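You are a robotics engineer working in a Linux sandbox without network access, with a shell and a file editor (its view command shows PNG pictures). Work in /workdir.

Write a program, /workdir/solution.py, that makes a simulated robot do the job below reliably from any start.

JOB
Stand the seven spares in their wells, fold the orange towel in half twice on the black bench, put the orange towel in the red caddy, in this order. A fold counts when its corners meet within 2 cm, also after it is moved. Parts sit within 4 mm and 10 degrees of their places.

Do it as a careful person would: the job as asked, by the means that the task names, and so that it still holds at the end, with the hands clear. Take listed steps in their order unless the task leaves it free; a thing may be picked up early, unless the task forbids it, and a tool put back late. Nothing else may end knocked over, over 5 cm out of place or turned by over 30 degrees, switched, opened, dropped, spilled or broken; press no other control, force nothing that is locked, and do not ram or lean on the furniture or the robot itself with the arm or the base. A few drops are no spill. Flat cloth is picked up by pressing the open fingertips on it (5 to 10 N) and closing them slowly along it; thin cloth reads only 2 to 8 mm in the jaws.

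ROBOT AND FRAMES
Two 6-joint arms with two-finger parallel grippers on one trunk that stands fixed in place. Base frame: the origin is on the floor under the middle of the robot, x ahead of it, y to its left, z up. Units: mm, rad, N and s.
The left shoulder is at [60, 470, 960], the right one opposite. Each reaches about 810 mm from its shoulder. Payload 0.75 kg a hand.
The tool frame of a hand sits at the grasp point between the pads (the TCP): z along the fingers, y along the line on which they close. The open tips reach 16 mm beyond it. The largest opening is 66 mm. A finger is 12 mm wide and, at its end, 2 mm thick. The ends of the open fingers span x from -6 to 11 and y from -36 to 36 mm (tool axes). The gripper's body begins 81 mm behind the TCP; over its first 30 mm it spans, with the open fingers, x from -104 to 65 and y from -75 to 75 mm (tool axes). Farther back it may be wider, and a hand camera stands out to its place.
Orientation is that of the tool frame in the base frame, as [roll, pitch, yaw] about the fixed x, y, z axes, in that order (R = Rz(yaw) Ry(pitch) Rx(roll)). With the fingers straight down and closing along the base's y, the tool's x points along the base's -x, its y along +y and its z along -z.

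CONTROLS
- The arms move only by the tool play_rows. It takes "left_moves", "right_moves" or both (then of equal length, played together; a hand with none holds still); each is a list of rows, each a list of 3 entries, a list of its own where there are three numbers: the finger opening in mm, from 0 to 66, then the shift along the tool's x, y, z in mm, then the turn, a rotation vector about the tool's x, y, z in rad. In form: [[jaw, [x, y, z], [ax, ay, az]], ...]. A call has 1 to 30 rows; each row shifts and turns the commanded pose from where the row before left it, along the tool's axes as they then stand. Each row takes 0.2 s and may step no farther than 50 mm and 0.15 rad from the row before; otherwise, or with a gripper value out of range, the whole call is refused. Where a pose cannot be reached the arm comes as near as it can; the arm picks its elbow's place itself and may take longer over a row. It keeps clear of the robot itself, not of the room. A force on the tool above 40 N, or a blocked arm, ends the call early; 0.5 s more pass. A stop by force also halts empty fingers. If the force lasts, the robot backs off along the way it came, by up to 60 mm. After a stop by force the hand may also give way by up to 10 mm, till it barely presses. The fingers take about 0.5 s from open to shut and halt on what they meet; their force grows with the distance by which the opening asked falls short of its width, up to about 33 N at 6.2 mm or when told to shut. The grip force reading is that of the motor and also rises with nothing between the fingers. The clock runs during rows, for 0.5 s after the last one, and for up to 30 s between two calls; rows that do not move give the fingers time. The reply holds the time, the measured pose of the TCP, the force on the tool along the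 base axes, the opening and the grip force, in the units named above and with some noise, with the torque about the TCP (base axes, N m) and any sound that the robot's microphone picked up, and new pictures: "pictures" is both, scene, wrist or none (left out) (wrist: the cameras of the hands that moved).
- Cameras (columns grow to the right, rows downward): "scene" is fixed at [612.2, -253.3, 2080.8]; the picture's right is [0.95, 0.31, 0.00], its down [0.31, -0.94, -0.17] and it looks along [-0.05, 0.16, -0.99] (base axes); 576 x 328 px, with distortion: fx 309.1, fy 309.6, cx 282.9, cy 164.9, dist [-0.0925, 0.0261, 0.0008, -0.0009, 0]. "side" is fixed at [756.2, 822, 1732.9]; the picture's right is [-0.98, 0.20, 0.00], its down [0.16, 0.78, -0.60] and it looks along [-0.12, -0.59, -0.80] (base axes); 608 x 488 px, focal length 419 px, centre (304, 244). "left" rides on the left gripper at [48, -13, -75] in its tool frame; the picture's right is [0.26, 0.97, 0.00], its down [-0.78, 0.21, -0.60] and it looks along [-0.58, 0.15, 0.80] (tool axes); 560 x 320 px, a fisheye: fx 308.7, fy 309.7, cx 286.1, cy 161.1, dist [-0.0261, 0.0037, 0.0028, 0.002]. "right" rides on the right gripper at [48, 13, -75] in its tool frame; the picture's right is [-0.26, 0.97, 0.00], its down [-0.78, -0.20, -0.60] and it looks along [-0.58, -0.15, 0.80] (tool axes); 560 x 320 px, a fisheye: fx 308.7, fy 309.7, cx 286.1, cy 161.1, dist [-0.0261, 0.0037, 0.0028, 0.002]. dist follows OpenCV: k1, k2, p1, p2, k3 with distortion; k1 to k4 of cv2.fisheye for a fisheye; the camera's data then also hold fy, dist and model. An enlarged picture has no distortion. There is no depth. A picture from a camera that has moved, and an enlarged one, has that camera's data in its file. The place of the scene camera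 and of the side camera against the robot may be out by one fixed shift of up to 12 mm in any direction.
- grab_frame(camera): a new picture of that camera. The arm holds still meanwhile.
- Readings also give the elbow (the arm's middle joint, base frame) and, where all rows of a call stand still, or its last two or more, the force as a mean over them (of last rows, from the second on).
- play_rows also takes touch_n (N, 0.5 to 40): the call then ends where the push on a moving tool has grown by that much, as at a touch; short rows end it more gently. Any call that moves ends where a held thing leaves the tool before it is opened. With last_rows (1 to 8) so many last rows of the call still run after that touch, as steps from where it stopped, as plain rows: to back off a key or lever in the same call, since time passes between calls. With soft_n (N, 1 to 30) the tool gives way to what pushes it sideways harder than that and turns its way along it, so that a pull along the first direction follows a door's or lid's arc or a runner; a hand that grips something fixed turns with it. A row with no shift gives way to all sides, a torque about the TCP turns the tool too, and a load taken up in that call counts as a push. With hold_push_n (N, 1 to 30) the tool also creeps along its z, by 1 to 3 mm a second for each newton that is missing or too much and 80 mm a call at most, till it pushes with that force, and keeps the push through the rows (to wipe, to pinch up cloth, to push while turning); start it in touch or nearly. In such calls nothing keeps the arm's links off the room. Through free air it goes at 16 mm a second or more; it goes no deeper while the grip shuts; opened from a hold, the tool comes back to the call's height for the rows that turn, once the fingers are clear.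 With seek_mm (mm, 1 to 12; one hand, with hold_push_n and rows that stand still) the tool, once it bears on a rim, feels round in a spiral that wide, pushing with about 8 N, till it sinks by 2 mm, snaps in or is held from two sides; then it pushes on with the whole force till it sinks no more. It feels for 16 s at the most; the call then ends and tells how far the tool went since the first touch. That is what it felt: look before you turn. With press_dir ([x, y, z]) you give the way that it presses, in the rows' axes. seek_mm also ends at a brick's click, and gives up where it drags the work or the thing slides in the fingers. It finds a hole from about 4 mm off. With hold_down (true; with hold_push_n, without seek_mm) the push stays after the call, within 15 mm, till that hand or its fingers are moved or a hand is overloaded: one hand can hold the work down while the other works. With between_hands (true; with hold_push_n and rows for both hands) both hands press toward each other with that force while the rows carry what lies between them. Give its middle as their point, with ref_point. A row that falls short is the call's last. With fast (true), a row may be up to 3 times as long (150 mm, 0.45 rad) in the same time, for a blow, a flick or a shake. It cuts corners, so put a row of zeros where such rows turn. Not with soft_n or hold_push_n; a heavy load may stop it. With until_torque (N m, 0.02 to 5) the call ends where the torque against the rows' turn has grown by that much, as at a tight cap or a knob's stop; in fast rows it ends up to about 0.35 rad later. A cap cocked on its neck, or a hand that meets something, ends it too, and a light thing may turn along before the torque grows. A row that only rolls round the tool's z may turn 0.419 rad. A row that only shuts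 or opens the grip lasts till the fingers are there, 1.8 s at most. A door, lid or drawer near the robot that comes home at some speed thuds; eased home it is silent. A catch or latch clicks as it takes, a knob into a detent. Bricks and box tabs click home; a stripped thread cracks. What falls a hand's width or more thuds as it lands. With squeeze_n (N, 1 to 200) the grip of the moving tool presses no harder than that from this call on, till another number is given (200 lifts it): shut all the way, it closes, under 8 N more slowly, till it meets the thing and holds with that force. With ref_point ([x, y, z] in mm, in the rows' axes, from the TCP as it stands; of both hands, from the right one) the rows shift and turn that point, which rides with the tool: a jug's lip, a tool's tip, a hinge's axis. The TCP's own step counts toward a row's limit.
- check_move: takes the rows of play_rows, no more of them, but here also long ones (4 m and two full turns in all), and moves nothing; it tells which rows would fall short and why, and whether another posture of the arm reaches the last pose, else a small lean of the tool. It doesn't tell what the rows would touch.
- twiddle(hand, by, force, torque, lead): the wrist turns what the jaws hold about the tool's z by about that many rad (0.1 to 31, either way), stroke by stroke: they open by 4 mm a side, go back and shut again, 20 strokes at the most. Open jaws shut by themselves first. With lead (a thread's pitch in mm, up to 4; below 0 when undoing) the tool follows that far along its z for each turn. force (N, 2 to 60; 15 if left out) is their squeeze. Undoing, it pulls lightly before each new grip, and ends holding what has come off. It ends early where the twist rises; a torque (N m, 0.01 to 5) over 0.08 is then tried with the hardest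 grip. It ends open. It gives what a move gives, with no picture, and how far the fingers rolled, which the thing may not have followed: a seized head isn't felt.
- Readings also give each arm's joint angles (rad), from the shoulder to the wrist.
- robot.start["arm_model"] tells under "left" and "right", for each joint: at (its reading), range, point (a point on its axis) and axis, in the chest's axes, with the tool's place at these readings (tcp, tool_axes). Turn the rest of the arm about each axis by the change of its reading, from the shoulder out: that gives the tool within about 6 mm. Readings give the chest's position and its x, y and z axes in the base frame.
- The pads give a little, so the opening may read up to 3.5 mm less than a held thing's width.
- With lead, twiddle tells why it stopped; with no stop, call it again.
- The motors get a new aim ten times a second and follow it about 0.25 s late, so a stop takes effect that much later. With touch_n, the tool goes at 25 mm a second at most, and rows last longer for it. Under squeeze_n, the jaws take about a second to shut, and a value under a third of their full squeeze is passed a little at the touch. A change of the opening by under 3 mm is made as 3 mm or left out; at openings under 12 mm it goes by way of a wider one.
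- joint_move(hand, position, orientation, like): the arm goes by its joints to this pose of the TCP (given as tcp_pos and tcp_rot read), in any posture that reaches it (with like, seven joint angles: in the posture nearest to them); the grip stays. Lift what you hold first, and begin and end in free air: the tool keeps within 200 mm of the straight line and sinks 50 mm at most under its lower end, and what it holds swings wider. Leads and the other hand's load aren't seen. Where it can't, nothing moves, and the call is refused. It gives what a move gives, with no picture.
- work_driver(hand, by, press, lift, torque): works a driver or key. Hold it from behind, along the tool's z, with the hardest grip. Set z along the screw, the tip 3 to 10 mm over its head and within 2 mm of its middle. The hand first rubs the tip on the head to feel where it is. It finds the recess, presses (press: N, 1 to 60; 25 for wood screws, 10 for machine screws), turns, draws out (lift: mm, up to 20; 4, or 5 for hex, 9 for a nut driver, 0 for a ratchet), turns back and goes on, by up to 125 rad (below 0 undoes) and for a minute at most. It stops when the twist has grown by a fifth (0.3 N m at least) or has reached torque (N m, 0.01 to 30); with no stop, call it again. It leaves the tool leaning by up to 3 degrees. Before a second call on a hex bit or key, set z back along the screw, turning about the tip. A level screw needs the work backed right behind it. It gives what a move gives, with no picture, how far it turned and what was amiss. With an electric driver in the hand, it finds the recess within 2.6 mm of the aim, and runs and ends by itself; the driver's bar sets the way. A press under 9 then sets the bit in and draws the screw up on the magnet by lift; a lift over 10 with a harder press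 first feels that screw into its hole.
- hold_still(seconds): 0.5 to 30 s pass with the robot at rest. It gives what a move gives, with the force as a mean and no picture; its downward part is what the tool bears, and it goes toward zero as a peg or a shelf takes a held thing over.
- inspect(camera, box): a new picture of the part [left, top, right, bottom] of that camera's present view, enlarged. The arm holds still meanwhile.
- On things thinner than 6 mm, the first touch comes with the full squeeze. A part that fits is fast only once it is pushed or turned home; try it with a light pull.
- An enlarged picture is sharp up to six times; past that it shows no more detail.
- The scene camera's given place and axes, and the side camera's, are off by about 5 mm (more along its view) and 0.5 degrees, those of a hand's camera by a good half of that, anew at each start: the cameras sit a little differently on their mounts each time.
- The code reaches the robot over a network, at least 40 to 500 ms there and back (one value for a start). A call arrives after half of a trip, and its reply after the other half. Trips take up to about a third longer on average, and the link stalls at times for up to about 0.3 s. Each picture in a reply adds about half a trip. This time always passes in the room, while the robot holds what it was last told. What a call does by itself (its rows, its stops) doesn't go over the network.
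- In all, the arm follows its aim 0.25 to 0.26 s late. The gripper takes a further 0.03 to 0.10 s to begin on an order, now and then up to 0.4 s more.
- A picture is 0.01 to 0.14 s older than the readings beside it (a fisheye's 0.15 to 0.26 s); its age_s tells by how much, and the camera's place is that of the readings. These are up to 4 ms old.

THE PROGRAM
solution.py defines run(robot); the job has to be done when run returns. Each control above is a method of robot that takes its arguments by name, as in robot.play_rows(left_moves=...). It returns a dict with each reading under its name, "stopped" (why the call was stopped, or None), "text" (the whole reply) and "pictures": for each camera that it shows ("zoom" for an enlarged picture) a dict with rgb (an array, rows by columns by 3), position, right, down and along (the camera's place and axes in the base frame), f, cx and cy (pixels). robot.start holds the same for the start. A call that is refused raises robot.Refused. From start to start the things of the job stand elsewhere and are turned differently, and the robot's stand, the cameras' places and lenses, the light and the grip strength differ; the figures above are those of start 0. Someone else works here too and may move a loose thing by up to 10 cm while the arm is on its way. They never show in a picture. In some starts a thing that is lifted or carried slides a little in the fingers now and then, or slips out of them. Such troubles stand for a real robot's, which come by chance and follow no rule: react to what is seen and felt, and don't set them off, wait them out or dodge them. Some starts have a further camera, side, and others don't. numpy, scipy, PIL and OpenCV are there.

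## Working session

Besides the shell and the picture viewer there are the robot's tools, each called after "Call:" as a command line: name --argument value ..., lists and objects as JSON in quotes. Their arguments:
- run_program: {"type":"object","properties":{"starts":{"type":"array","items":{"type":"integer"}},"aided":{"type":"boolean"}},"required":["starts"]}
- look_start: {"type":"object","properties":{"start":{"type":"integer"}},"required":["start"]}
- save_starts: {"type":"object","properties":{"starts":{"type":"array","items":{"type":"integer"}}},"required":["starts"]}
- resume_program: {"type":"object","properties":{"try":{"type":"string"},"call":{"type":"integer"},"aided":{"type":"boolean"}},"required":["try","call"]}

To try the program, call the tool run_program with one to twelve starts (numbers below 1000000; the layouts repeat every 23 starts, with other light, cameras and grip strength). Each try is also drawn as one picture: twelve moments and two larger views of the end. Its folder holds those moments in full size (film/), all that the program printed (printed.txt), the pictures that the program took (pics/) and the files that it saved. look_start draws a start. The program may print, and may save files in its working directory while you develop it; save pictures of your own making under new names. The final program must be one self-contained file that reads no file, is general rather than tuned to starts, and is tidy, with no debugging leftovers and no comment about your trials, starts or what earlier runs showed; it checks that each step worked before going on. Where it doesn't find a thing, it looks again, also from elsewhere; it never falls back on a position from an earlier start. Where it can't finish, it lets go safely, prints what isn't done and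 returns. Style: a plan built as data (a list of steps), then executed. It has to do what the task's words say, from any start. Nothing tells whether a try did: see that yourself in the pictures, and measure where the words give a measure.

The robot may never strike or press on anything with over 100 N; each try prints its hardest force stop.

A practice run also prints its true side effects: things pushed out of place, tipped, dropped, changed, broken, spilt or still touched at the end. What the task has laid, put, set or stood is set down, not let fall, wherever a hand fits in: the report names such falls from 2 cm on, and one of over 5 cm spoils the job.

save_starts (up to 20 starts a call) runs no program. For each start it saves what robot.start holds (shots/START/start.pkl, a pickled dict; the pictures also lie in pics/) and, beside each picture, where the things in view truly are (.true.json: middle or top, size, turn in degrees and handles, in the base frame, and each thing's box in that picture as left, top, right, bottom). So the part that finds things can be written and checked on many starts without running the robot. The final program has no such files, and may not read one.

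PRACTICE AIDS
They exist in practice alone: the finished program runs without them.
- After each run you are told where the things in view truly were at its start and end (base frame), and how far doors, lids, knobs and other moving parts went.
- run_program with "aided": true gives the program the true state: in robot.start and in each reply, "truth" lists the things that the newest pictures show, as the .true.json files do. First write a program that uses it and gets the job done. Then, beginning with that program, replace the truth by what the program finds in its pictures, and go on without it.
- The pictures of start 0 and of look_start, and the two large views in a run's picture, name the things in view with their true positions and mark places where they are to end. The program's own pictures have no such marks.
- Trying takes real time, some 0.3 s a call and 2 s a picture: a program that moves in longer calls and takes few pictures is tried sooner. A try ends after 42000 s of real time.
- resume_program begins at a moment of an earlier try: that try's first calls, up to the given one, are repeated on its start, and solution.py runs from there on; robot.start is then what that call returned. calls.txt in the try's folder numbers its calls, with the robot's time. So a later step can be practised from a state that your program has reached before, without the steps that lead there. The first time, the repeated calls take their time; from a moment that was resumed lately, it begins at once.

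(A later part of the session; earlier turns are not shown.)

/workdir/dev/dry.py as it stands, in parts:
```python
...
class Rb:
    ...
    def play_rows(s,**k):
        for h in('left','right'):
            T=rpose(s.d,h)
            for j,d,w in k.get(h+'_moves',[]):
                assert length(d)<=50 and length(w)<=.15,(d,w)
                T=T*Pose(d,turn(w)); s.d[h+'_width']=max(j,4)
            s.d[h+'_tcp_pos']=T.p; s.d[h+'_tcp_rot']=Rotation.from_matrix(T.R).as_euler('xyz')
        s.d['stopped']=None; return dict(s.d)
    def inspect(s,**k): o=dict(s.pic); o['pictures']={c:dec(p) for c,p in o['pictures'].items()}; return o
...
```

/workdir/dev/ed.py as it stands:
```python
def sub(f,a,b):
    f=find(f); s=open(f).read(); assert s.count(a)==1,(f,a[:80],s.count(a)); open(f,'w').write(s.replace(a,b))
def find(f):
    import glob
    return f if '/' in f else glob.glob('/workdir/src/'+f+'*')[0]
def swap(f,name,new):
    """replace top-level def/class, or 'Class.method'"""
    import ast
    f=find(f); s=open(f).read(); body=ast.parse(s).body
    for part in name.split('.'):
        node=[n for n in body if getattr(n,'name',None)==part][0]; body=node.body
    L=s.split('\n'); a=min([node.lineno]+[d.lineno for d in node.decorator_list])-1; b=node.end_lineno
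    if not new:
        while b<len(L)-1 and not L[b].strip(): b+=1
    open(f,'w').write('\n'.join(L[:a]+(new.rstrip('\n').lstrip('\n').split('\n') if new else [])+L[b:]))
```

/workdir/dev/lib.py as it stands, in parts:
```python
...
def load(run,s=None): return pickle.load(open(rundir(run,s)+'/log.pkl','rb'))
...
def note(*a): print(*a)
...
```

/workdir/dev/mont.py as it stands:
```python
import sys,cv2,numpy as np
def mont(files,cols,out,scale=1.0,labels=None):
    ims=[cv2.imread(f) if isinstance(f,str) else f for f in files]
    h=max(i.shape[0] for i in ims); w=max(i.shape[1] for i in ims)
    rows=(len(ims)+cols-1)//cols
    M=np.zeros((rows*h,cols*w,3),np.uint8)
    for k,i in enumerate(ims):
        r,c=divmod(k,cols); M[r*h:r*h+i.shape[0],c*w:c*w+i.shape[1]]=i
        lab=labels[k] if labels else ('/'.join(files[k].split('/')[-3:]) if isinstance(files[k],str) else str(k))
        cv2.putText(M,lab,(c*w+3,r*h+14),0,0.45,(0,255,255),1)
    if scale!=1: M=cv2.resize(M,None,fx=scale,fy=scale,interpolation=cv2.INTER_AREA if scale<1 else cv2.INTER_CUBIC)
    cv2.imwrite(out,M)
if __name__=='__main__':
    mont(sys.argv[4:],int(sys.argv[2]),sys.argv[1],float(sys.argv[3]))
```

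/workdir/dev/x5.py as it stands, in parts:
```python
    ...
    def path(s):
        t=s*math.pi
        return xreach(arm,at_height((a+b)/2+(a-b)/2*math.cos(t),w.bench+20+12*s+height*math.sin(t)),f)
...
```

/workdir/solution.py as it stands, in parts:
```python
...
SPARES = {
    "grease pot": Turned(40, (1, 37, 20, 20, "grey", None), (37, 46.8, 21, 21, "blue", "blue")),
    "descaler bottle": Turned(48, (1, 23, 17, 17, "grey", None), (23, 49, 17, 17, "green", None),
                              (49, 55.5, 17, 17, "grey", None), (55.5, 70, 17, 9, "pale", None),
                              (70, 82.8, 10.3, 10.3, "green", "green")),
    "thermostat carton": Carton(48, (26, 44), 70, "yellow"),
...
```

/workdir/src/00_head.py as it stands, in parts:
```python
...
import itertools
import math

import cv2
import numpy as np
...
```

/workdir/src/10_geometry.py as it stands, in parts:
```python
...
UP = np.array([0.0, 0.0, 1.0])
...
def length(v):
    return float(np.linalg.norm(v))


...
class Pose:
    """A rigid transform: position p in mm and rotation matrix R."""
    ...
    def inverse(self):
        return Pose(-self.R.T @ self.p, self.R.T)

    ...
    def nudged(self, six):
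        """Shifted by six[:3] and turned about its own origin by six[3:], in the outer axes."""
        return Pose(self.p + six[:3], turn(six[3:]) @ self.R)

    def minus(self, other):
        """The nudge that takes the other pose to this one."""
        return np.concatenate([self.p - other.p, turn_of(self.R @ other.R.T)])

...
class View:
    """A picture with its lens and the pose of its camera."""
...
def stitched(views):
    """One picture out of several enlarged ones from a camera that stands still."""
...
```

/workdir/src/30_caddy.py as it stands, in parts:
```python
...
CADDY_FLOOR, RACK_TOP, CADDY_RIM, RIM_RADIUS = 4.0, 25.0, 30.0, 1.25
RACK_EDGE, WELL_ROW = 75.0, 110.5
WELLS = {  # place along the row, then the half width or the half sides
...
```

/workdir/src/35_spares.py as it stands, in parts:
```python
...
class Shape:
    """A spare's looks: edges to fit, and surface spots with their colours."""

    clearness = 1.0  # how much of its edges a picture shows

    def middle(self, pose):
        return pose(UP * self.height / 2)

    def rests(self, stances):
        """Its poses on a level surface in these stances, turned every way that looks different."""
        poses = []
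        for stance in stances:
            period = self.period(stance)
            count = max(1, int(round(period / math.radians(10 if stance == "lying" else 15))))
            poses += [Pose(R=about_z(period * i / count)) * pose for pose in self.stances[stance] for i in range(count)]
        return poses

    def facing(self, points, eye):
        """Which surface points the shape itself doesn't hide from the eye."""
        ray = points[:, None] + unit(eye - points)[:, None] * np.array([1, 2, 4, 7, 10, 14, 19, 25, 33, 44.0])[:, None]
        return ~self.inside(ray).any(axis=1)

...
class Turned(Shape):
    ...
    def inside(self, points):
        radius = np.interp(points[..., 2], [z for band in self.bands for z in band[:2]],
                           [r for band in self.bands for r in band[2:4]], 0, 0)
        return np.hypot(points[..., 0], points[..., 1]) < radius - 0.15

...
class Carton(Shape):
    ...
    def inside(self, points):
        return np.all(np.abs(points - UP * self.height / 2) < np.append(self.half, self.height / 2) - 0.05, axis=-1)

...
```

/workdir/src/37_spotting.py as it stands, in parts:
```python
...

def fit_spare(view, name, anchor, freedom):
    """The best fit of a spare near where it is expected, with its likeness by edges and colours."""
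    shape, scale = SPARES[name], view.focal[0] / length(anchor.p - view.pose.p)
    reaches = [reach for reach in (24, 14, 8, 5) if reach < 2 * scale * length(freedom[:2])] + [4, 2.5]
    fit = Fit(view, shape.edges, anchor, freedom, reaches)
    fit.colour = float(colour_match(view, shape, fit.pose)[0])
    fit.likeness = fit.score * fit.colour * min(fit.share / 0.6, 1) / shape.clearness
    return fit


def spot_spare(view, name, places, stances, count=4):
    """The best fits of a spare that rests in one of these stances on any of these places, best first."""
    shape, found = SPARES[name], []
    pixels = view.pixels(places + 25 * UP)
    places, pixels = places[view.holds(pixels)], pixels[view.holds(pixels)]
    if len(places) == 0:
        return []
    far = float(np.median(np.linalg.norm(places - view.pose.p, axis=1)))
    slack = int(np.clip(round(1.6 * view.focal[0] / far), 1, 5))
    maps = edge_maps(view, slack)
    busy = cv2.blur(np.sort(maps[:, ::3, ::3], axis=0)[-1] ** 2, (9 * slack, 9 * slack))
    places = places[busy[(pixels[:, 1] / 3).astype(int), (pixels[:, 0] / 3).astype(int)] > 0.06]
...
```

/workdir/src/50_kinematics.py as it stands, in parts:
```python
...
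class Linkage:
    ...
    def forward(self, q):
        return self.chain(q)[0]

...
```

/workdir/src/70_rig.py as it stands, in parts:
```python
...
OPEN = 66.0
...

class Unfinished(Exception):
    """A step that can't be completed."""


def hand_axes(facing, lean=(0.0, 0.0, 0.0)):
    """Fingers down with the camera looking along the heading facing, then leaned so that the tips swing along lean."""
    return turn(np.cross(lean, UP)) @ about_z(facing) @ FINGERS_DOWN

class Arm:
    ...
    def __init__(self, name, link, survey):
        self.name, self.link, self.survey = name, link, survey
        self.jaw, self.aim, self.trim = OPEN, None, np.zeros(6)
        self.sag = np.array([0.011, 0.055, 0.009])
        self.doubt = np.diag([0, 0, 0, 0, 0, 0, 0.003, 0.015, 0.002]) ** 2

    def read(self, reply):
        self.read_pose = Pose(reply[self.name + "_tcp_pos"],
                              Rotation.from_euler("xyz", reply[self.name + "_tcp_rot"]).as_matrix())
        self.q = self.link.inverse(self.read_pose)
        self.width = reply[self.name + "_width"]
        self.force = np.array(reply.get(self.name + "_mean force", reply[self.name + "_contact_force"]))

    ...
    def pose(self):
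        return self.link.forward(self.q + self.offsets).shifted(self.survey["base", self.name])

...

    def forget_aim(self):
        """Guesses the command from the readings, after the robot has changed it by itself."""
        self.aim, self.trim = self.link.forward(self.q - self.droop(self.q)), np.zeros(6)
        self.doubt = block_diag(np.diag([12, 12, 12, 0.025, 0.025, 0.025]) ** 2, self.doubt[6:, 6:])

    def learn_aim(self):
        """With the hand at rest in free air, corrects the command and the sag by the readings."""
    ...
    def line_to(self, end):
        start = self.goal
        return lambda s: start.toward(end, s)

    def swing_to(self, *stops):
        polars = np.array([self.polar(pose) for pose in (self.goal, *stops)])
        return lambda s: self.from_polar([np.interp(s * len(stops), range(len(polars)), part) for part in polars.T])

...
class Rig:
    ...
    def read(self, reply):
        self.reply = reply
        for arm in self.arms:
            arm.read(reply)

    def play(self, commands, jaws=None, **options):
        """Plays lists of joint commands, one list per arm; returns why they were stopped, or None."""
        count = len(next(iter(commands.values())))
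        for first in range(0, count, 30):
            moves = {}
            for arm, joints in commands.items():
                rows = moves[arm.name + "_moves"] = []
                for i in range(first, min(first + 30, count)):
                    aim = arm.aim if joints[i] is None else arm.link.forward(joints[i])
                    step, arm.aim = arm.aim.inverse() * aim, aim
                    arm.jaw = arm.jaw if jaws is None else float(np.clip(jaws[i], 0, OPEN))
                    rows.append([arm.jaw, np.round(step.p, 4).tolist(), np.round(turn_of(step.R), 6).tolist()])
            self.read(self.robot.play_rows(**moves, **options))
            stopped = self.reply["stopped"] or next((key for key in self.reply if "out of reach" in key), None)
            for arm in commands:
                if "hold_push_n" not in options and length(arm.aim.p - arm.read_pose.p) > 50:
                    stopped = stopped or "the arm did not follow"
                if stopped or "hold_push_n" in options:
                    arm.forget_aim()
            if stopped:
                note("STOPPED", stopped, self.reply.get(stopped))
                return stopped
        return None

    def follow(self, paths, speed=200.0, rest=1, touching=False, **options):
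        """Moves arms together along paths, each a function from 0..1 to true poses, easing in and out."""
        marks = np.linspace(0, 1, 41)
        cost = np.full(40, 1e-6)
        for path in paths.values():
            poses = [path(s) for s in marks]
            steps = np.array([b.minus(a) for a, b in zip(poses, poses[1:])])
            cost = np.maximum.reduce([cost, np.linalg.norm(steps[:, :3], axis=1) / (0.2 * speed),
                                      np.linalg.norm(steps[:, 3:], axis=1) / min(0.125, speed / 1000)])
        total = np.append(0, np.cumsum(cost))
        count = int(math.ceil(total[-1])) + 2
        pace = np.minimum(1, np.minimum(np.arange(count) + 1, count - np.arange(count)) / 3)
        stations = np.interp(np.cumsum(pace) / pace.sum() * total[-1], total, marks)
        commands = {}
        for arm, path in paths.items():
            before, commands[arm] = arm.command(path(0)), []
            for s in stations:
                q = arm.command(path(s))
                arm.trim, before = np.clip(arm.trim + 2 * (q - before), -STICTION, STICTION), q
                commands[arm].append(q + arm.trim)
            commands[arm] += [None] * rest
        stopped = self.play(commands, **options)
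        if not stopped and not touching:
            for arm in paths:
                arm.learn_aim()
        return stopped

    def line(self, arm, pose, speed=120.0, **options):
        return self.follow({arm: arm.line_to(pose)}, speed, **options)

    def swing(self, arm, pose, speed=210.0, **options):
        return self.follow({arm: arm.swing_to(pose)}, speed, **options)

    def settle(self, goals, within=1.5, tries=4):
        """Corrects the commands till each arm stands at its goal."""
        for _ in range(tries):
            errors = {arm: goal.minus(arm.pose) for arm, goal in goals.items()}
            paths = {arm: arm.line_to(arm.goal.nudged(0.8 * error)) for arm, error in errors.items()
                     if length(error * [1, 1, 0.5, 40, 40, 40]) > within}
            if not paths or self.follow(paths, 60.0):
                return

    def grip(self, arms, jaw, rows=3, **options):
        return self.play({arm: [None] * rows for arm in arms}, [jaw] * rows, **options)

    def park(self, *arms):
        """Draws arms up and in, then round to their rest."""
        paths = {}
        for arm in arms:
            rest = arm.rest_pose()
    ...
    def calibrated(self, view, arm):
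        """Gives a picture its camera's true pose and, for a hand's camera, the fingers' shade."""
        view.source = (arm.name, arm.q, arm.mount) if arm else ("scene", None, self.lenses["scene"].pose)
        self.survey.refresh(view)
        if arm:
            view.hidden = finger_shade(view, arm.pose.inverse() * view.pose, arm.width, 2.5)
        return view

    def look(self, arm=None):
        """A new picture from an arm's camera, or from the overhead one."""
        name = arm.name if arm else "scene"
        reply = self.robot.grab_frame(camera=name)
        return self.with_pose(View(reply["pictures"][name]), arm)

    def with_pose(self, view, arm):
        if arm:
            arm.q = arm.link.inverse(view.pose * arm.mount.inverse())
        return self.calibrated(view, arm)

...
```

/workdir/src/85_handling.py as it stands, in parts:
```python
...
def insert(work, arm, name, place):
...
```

```bash
cd /workdir/dev && cat > t21.py <<'E'
from lib import *
import collections,re
C=collections.Counter(); ex={}
keys=collections.Counter()
for d in sorted(glob.glob('/workdir/runs/*/log.pkl')):
    L=pickle.load(open(d,'rb'))
    for i,(n,k,o) in enumerate(L):
        for kk in o: keys[re.sub(r'\d+','N',kk)]+=1
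        if o.get('stopped'):
            s=re.sub(r'[\d.]+','N',o['stopped']); C[s]+=1; ex[s]=(d,i,{a:b for a,b in k.items() if 'moves' not in a},o['text'])
for s in C: print(C[s],s,ex[s][:3]); print('   ',ex[s][3][:1300].replace('\n',' | '))
print(keys)
E
python3 t21.py
```

```text
5 stopped in row N (right hand): the held thing left the tool; the commanded pose is now the measured one ('/workdir/runs/022_start1/log.pkl', 9, {'hold_push_n': 7})
    clock: 604.1 | left_tcp_pos: [398.5, 235.3, 763.9] | left_tcp_rot: [-3.138, -0.005, 1.671] | left_contact_force: [0.6, 0.0, 2.1] | left_mean force: [-0.89, 0.22, 2.69] | left_ft_torque: [-0.02, -0.1, -0.03] | left_width: 11.5 | left_grasp_force: 0.0 | left_joint angles: [0.607, 0.557, 0.0, 1.836, -0.003, 0.756, -0.862] | left_elbow: [231.9, 350.9, 1183.1] | right_tcp_pos: [448.0, -70.0, 768.2] | right_tcp_rot: [-3.138, 0.216, -1.436] | right_contact_force: [1.6, 0.6, 0.3] | right_mean force: [-0.43, -0.42, 4.22] | right_ft_torque: [0.03, -0.04, 0.03] | right_width: 11.8 | right_grasp_force: 0.4 | right_joint angles: [0.738, 0.873, 0.0, 1.199, 0.215, 0.955, -1.08] | right_elbow: [257.9, -290.0, 1106.9] | left joints allow a turn about the tool's z of: [2.094, -3.84] | right joints allow a turn about the tool's z of: [4.014, -1.92] | chest position: [0.1, -0.1, 960.0] | chest axes: [[1.0, 0.0, 0.0], [0.0, 1.0, 0.0], [0.0, 0.0, 1.0]] | stopped in row 2 (right hand): the held thing left the tool; the commanded pose is now the measured one
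2 stopped in row N (left hand): the force on the tool passed its limit at N N (the readings are from after the stop); the commanded pose is now the measured one ('/workdir/runs/019_start1/log.pkl', 19, {'pictures': 'wrist'})
    clock: 641.2 | left_tcp_pos: [392.7, 205.4, 778.3] | left_tcp_rot: [-2.332, 0.011, -3.037] | left_contact_force: [0.3, -0.3, 1.2] | left_ft_torque: [0.03, -0.02, 0.03] | left_width: 59.8 | left_grasp_force: 0.1 | left_joint angles: [0.365, 0.546, 0.0, 2.142, 1.566, 0.698, -0.934] | left_elbow: [253.1, 395.9, 1184.9] | right_tcp_pos: [84.4, -238.7, 1029.8] | right_tcp_rot: [3.119, 0.019, -1.7] | right_contact_force: [-0.1, -1.2, -0.1] | right_ft_torque: [0.03, 0.03, -0.02] | right_width: 20.4 | right_grasp_force: 0.2 | right_joint angles: [1.445, -0.428, 0.0, 2.093, 0.023, 1.457, 0.0] | right_elbow: [50.9, -539.0, 1258.0] | left joints allow a turn about the tool's z of: [2.094, -4.014] | chest position: [-0.1, -0.0, 959.9] | chest axes: [[1.0, -0.0001, 0.0], [0.0001, 1.0, 0.0], [0.0, 0.0, 1.0]] | stops so far: 1, the hardest at 45 N | stopped in row 6 (left hand): the force on the tool passed its limit at 45 N (the readings are from after the stop); the commanded pose is now the measured one
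3 stopped in row N (left hand): the held thing left the tool; the commanded pose is now the measured one ('/workdir/runs/022_start1/log.pkl', 11, {'hold_push_n': 7})
    clock: 610.3 | left_tcp_pos: [399.8, 234.3, 763.2] | left_tcp_rot: [-3.14, 0.0, 1.674] | left_contact_force: [0.3, 0.6, 3.0] | left_mean force: [-3.44, 2.84, 8.83] | left_ft_torque: [-0.02, -0.08, 0.03] | left_width: 3.6 | left_grasp_force: 33.0 | left_joint angles: [0.606, 0.559, 0.0, 1.834, 0.002, 0.749, -0.862] | left_elbow: [231.9, 350.9, 1183.1] | right_tcp_pos: [448.3, -69.5, 767.6] | right_tcp_rot: [-3.14, 0.215, -1.436] | right_contact_force: [-1.3, -0.4, 5.5] | right_mean force: [-7.02, -7.62, 8.94] | right_ft_torque: [-0.02, -0.06, -0.01] | right_width: 8.9 | right_grasp_force: 11.5 | right_joint angles: [0.738, 0.876, 0.0, 1.192, 0.215, 0.958, -1.08] | right_elbow: [259.0, -289.0, 1106.1] | left joints allow a turn about the tool's z of: [2.094, -3.84] | right joints allow a turn about the tool's z of: [4.014, -1.92] | chest position: [-0.0, -0.1, 960.0] | chest axes: [[1.0, 0.0, 0.0002], [0.0, 1.0, 0.0], [-0.0002, 0.0, 1.0]] | stopped in row 2 (left hand): the held thing left the tool; the commanded pose is now the measured one
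Counter({'stopped': 2779, 'text': 2779, 'pictures': 2779, 'wall': 2741, 'truth': 2719, 'clock': 1813, 'left_tcp_pos': 1813, 'left_tcp_rot': 1813, 'left_contact_force': 1813, 'left_ft_torque': 1813, 'left_width': 1813, 'left_grasp_force': 1813, 'left_joint angles': 1813, 'left_elbow': 1813, 'right_tcp_pos': 1813, 'right_tcp_rot': 1813, 'right_contact_force': 1813, 'right_ft_torque': 1813, 'right_width': 1813, 'right_grasp_force': 1813, 'right_joint angles': 1813, 'right_elbow': 1813, 'chest position': 1813, 'chest axes': 1813, "left joints allow a turn about the tool's z of": 1241, 'what': 989, 'vpose': 706, 'arm': 706, 'tool': 706, 'width': 706, 'bench': 706, 'left_mean force': 681, 'right_mean force': 681, "right joints allow a turn about the tool's z of": 625, 'N.N times; it has an f, cx and cy of its own': 541, 'taken': 430, 'name': 317, 'caddy': 217, 'cmd': 201, 'phase': 200, 'fit': 183, 'arm_model': 38, 'stops so far': 10, 'stopped in row N (right hand)': 5, 'stopped in row N (left hand)': 5, 'left hand out of reach, approached as far as the arm can': 3, 'right hand would fall short': 1})
```

```bash
cd /workdir && cp -r src /tmp/src_v1 && cd dev && cat > /tmp/e1.py <<'E'
import sys; sys.path.insert(0,'/workdir/dev')
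from ed import *
sub('00','import math\n','import math\nimport re\n')
sub('70','''class Unfinished(Exception):
    """A step that can't be completed."""
''','''class Unfinished(Exception):
    """A step can't be completed."""


class Mishap(Exception):
    """A move went otherwise than planned; the step may be tried again after a new look."""
''')
sub('70','''        self.jaw, self.aim, self.trim = OPEN, None, np.zeros(6)
''','''        self.jaw, self.aim, self.trim = OPEN, None, np.zeros(6)
        self.least_width = None  # the opening under which what it holds is lost
''')
sub('70','''    def forget_aim(self):''','''    def row(self, q, jaw):
        """The row that takes the command to these joint angles and this opening; None keeps either as it is."""
        step = np.zeros(6) if q is None else (self.aim.inverse() * self.link.forward(q)).minus(Pose())
        step /= max(1, length(step[:3]) / 49, length(step[3:]) / 0.145)
        self.aim = self.aim * Pose().nudged(step)
        if jaw is not None:
            self.jaw, self.least_width = float(np.clip(jaw, 0, OPEN)), None
        return [self.jaw, np.round(step[:3], 4).tolist(), np.round(step[3:], 6).tolist()]

    def forget_aim(self):''')
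swap('70','Rig.play','''
    def play(self, commands, jaws=None, **options):
        """Plays lists of joint commands, one list per arm, with a list of openings for all."""
        first, count = 0, len(next(iter(commands.values())))
        jaws = [None] * count if jaws is None else jaws
        while first < count:
            part = slice(first, first + 30)
            moves = {arm.name + "_moves": list(map(arm.row, joints[part], jaws[part])) for arm, joints in commands.items()}
            self.read(self.robot.play_rows(**moves, **options))
            stopped = self.reply["stopped"] or next((key for key in self.reply if "out of reach" in key), None)
            if "hold_push_n" not in options and any(length(arm.aim.p - arm.read_pose.p) > 50 for arm in commands):
                stopped = stopped or "the arm did not follow"
            if stopped:
                note("STOPPED", stopped[:90], [arm.width for arm in commands])
            for arm in commands:
                if stopped or "hold_push_n" in options:
                    arm.forget_aim()
            for arm in commands:
                if arm.least_width and arm.width < arm.least_width:
                    arm.least_width = None
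                    raise Mishap(f"the {arm.name} hand lost its hold")
            if stopped and "held thing" not in stopped:
                raise Mishap(stopped)
            first += int(re.search(r"row (\\d+)", stopped + " row 30")[1]) if stopped else 30
''')
sub('70','''            commands[arm] += [None] * rest
        stopped = self.play(commands, **options)
        if not stopped and not touching:
            for arm in paths:
                arm.learn_aim()
        return stopped
''','''            commands[arm] += commands[arm][-1:] * rest
        self.play(commands, **options)
        if not touching:
            for arm in paths:
                arm.learn_aim()
''')
sub('70','return self.follow({arm: arm.line_to(pose)}','self.follow({arm: arm.line_to(pose)}')
sub('70','return self.follow({arm: arm.swing_to(pose)}','self.follow({arm: arm.swing_to(pose)}')
sub('70','''            if not paths or self.follow(paths, 60.0):
                return
''','''            if not paths:
                return
            self.follow(paths, 60.0)
''')
sub('70','''        return self.play({arm: [None] * rows for arm in arms}, [jaw] * rows, **options)
''','''        self.play({arm: [None] * rows for arm in arms}, [jaw] * rows, **options)

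    def press(self, arm, force, rows, **options):
        """Lets the hand creep straight down till it pushes with this force."""
        self.play({arm: [None] * rows}, hold_push_n=force, press_dir=(-arm.aim.R[2]).tolist(), **options)
''')
swap('70','Rig.zoom','''
    def enlarged(self, middle, half, arm=None):
        name = arm.name if arm else "scene"
        size = self.lenses[name].size
        middle = np.clip(middle, 0, size)
        box = np.concatenate([np.maximum(middle - half, 0), np.minimum(middle + half, size)])
        reply = self.robot.inspect(camera=name, box=[int(round(v)) for v in box])
        return self.with_pose(View(reply["pictures"]["zoom"]), arm)

    def zoom(self, points, arm=None, margin=15.0):
        """An enlarged picture that takes in these points."""
        wide = self.calibrated(copy.copy(self.lenses[arm.name if arm else "scene"]), arm)
        pixels = wide.pixels(np.atleast_2d(points))
        pad = margin * wide.focal[0] / length(np.mean(np.atleast_2d(points), axis=0) - wide.pose.p)
        half = np.maximum(np.ptp(pixels, axis=0) / 2 + pad, wide.size / 12)
        return self.enlarged((pixels.min(axis=0) + pixels.max(axis=0)) / 2, half, arm)

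    def overview(self, points):
        """A sharp overhead picture of these points, stitched from enlarged tiles."""
        wide = self.calibrated(copy.copy(self.lenses["scene"]), None)
        pixels = np.clip(wide.pixels(points), 0, wide.size)
        half, rim = wide.size / [12, 8.6], 5
        counts = np.ceil((np.ptp(pixels, axis=0) + 1) / (2 * (half - rim)))
        low = (pixels.min(axis=0) + pixels.max(axis=0)) / 2 - counts * (half - rim)
        tiles = np.unique((pixels - low) // (2 * (half - rim)), axis=0)
        return stitched([self.enlarged(low + (2 * tile + 1) * (half - rim), half) for tile in tiles])
''')
sub('35','''    clearness = 1.0  # how much of its edges a picture shows
''','''    clearness = 1.0  # how much of its edges a picture shows
    buried = -1.0  # the height up to which a well hides it

    def in_well(self):
        shape = copy.copy(self)
        shape.buried = WELL_DEPTH + 1
        return shape
''')
sub('35','return ~self.inside(ray).any(axis=1)','return ~self.inside(ray).any(axis=1) & (points[:, 2] > self.buried)')
sub('35','''    def rests(self, stances):''','''    def top(self, pose):
        return float(pose(self.spots[0])[:, 2].max())

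    def rests(self, stances):''')
sub('30','RACK_EDGE, WELL_ROW = 75.0, 110.5','RACK_EDGE, WELL_ROW, WELL_DEPTH = 75.0, 110.5, RACK_TOP - CADDY_FLOOR')
sub('37','def fit_spare(view, name, anchor, freedom):','def fit_spare(view, shape, anchor, freedom):')
sub('37','shape, scale = SPARES[name], view.focal[0]','scale = view.focal[0]')
sub('37','def spot_spare(view, name, places','def spot_spare(view, shape, places')
sub('37','    shape, found = SPARES[name], []\n    pixels = view.pixels(places + 25 * UP)','    found, pixels = [], view.pixels(places + 25 * UP)')
E
python3 /tmp/e1.py && cat t14.py t15.py x9.py && grep -h "hold\|hover" ../runs/026_*/notes.txt | sed 's/  */ /g' | awk '{print}' | cut -c1-110 | sort -k2,4 | awk 'NR%4==0'
```

```text
from lib import *
import time
def grid(C,step=4):
    return C(np.array([(x,y,0) for x in np.arange(-200,400,step) for y in np.arange(165,940,step)]))
for s in map(int,sys.argv[2:]):
    L=load(26,s); G=gauge(L); ph=int(sys.argv[1])
    t=[o for n,k,o in L if o.get('what')=='tile' and o['phase']==ph]; v=stitched([lview(o) for o in t]); T={}
    for o in t: T.update(otruth(o))
    C=Pose(*t[0]['caddy']); P=grid(C); t0=time.time(); im=None; out=''
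    for nm,sh in SPARES.items():
        F=spot_spare(v,nm,P,['standing'] if ph==0 else ['standing','lying','upside down']); c=G(T[TN[nm]]['centre'])
        e=[length((sh.middle(f.pose)-c)[:2]) for f in F]; ok=[f for f,d in zip(F,e) if d<14]; bad=[f for f,d in zip(F,e) if d>=14]
        out+=' | %s %.2f/%.2f%s'%(nm[:4],ok[0].likeness if ok else 0,bad[0].likeness if bad else 0,'' if e[0]<14 and abs(np.degrees(np.arccos(F[0].pose.R[2,2]))-T[TN[nm]]['tilt'])<25 else ' X%d'%T[TN[nm]]['tilt'])
        f=F[0]; im=draw(v,f.pose(sh.edges(f.pose.inverse()(v.pose.p))[0]),im=im)
    print(s,v.size,'%.0fs'%(time.time()-t0),out); cv2.imwrite(f'/workdir/view/m{s}_{ph}.png',im)
from lib import *
import time
def disc(c,r,step):
    g=np.arange(-r,r+.1,step); return c+np.array([(x,y,0) for x in g for y in g if x*x+y*y<=r*r])
what=sys.argv[1]; ims=[];lab=[]
for s in D26:
    L=load(26,s); G=gauge(L); out=''; t0=time.time()
    for n,k,o in L:
        if o.get('what')==what:
          v=lview(o); T=otruth(o)
          for nm in [o['name']]:
            if TN[nm] not in T: continue
            sh=SPARES[nm]; c=G(T[TN[nm]]['centre']); F=spot_spare(v,nm,disc(at_height(c,o['bench']),int(sys.argv[2]),3.5),['standing','lying','upside down'])
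            if not F: out+=' | none'; continue
            f=F[0]; e=[length((sh.middle(f.pose)-c)[:2])<14 and abs(np.degrees(np.arccos(f.pose.R[2,2]))-T[TN[nm]]['tilt'])<25 for f in F]; ok=[f for f,d in zip(F,e) if d]; bad=[f for f,d in zip(F,e) if not d]
            out+=' | %s %.2f/%.2f%s'%(nm[:4],ok[0].likeness if ok else 0,bad[0].likeness if bad else 0,'' if e[0] else ' X')
            if not e[0] or f.likeness<.25:
                im=draw(v,f.pose(sh.edges(f.pose.inverse()(v.pose.p))[0])); ims.append(cv2.getRectSubPix(im,(200,200),tuple(map(float,v.pixels(c))))); lab.append('%d %s %.2f %.2f'%(s,nm[:4],f.score,f.colour))
    print(s,'%.0fs'%(time.time()-t0),out)
if ims: mont(ims[:24],8,f'/workdir/view/{what}.png',labels=lab)
def tiles(w,label):
    for y in(-60,170,400,630,860):
        for x in(-40,310): w.rig.zoom(w.caddy([x,y,30]),margin=175); tag(what='tile',phase=label,caddy=(w.caddy.p,w.caddy.R))
def run(robot):
    r=Rec(robot); rnd=np.random.default_rng(int(abs(robot.start['left_tcp_pos'][0])*10))
    try:
        w=Workplace(r); S=w.survey; rig=w.rig; L,R=w.arms; T=truths(robot.start)
        find_caddy(w); calibrate(w,L,5); rig.park(L)
        rig.look(); T.update(truths(LOG[-1][2])); tag(what='wide',caddy=(w.caddy.p,w.caddy.R)); tiles(w,0)
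        w.spares={n:Pose(at_height(tspare(T,n).p,w.bench),tspare(T,n).R) for n in SPARES}
        for n in rnd.permutation(list(SPARES)):
            n=str(n); sh=SPARES[n]; t=T[TN[n]]
            if t['tilt']>10 or t['centre'][2]<700: continue
            w.spares[n]=Pose(at_height(tspare(T,n).p,w.bench),tspare(T,n).R)
            cost,a,b=plan_hop(w,L,n,twins(sh,w.spares[n],False))
            if a is None: note('noplan',n); continue
            L.jaw=66; travel(w,L,L.raised(a,w.bench+135-a.p[2])); rig.look(L); tag(what='high',name=n); T.update(truths(LOG[-1][2]))
            if length(np.subtract(T[TN[n]]['centre'],t['centre']))>3: note('MOVED',n,t,T[TN[n]]); continue
            pick_up(w,L,n,a); note('TRUE',truths(LOG[-1][2]).get(TN[n]))
            p=np.array([rnd.uniform(420,540),rnd.uniform(130,450),w.bench+125]); f=heading(p-L.link.shoulder)+rnd.uniform(-1,1)
            rig.line(L,L.raised(L.goal,80)); rig.swing(L,Pose(p+UP*30,hand_axes(f))); rig.line(L,Pose(p-UP*25,hand_axes(f,level(f+rnd.choice([-1.57,1.57]))*.6))); rig.grip([L],66); rig.line(L,Pose(p+UP*50,hand_axes(f)),rest=5)
            rig.look(L); tag(what='dropped',name=n); T.update(truths(LOG[-1][2])); note('DROPPED',T[TN[n]]); w.spares[n]=Pose(at_height(T[TN[n]]['centre'],w.bench))
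        rig.park(L); tiles(w,1)
    finally: save()
[34] hold anode rod 0.03 0.25 0.01 [-0. 0. 0. -0. -0. 0.]
[81] hold anode rod 0.39 0.59 0.84 [-0.3 -0.8 0.3 0.5 -0.8 0. ]
[119] hold descaler bottle 0.60 0.64 0.44 [-0.8 0.1 0.2 -0.1 -0.1 -0. ]
[50] hold descaler bottle 0.54 0.66 0.50 [-0.3 -0.1 -0.4 -0.2 -0.2 0. ]
[127] hold drain valve 0.43 0.55 0.76 [-0.2 -0.5 -0.7 0.1 0.4 -0.1]
[63] hold drain valve 0.46 0.51 0.26 [-0.2 0. 0.1 0.1 0.1 -0. ]
[79] hold drain valve 0.30 0.63 1.31 [-2. 0.7 0.9 -0.3 -0.4 0. ]
[113] hold grease pot 0.67 0.64 0.39 [ 0.4 -0.4 -0.1 -0.1 0. 0. ]
[65] hold grease pot 0.52 0.57 2.05 [ 4.2 0.2 0.1 0.5 2.1 -0.2]
[112] hold lamp carton 0.62 0.57 0.78 [-0.6 -0.3 0.5 0.2 -0.3 0.6]
[124] hold lamp carton 0.66 0.35 0.93 [-1.4 0.8 -0. -0.3 0.2 0.2]
[34] hold sealant stick 0.07 0.46 0.51 [ 1.2 -0. 0. 0. 0.4 -0. ]
[63] hold sealant stick 0.04 0.35 0.75 [ 1.3 -0. 0.3 -0. -0.1 -0. ]
[96] hold sealant stick 0.58 0.49 0.85 [-0.1 -0.2 -0.6 -0.2 -0.6 0.1]
[49] hold thermostat carton 0.53 0.54 1.00 [-0.1 -0.3 -0.9 0.2 -0.3 -0.1]
[90] hold thermostat carton 0.76 0.61 0.52 [-0.7 0.2 -0. -0. 0.2 0.2]
[104] hover anode rod 0.05 1.00 0.26 [ 1.2 0.5 -0.1 0. -0. -0. ]
[37] hover anode rod 0.44 1.00 1.00 [ 0.4 3.8 -1. -0.1 0. -0. ]
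[87] hover anode rod 0.45 1.00 0.81 [ 2.4 -0.6 -1. -0.1 0.1 -0. ]
[119] hover descaler bottle 0.49 0.28 1.12 [ 5.2 -0.9 0.5 0. -0.1 0. ]
[51] hover descaler bottle 0.58 1.00 1.33 [ 0.9 4.3 -1.4 -0.2 -0.1 -0. ]
[30] hover drain valve 0.26 1.00 0.85 [-3.9 0.2 -0.3 -0.1 0.1 -0. ]
[59] hover drain valve 0.31 1.00 0.59 [-0.7 1.8 -0.5 -0.1 -0.1 -0. ]
[90] hover drain valve 0.24 1.00 2.32 [-7.8 8.4 -0.3 0.1 -0.2 -0. ]
[29] hover grease pot 0.56 0.83 1.05 [ 4.7 -1.8 0. -0.2 0. 0. ]
[60] hover grease pot 0.57 1.00 1.02 [-4.7 1.1 -0.4 -0. 0.1 -0. ]
[115] hover lamp carton 0.65 1.00 2.17 [ 5. 0.4 -2.6 0.3 -0.3 0.6]
[29] hover lamp carton 0.50 1.00 2.33 [ 6.5 0.4 -2.9 -0.1 -0.1 0.1]
[29] hover sealant stick 0.54 1.00 1.69 [ 8.3 -0.8 -0.1 0. -0.2 -0. ]
[58] hover sealant stick 0.56 1.00 1.28 [ 6. -0.2 -0.3 -0. -0.2 0. ]
[94] hover sealant stick 0.40 1.00 1.10 [ 0.3 4.1 -1. 0.2 -0. -0. ]
[45] hover thermostat carton 0.67 1.00 1.84 [ 0.2 1.7 -2.5 -0.1 -0.4 0.4]
[87] hover thermostat carton 0.69 1.00 2.85 [ 7. -1.3 -3.4 -0.1 -0.6 -0.1]
```

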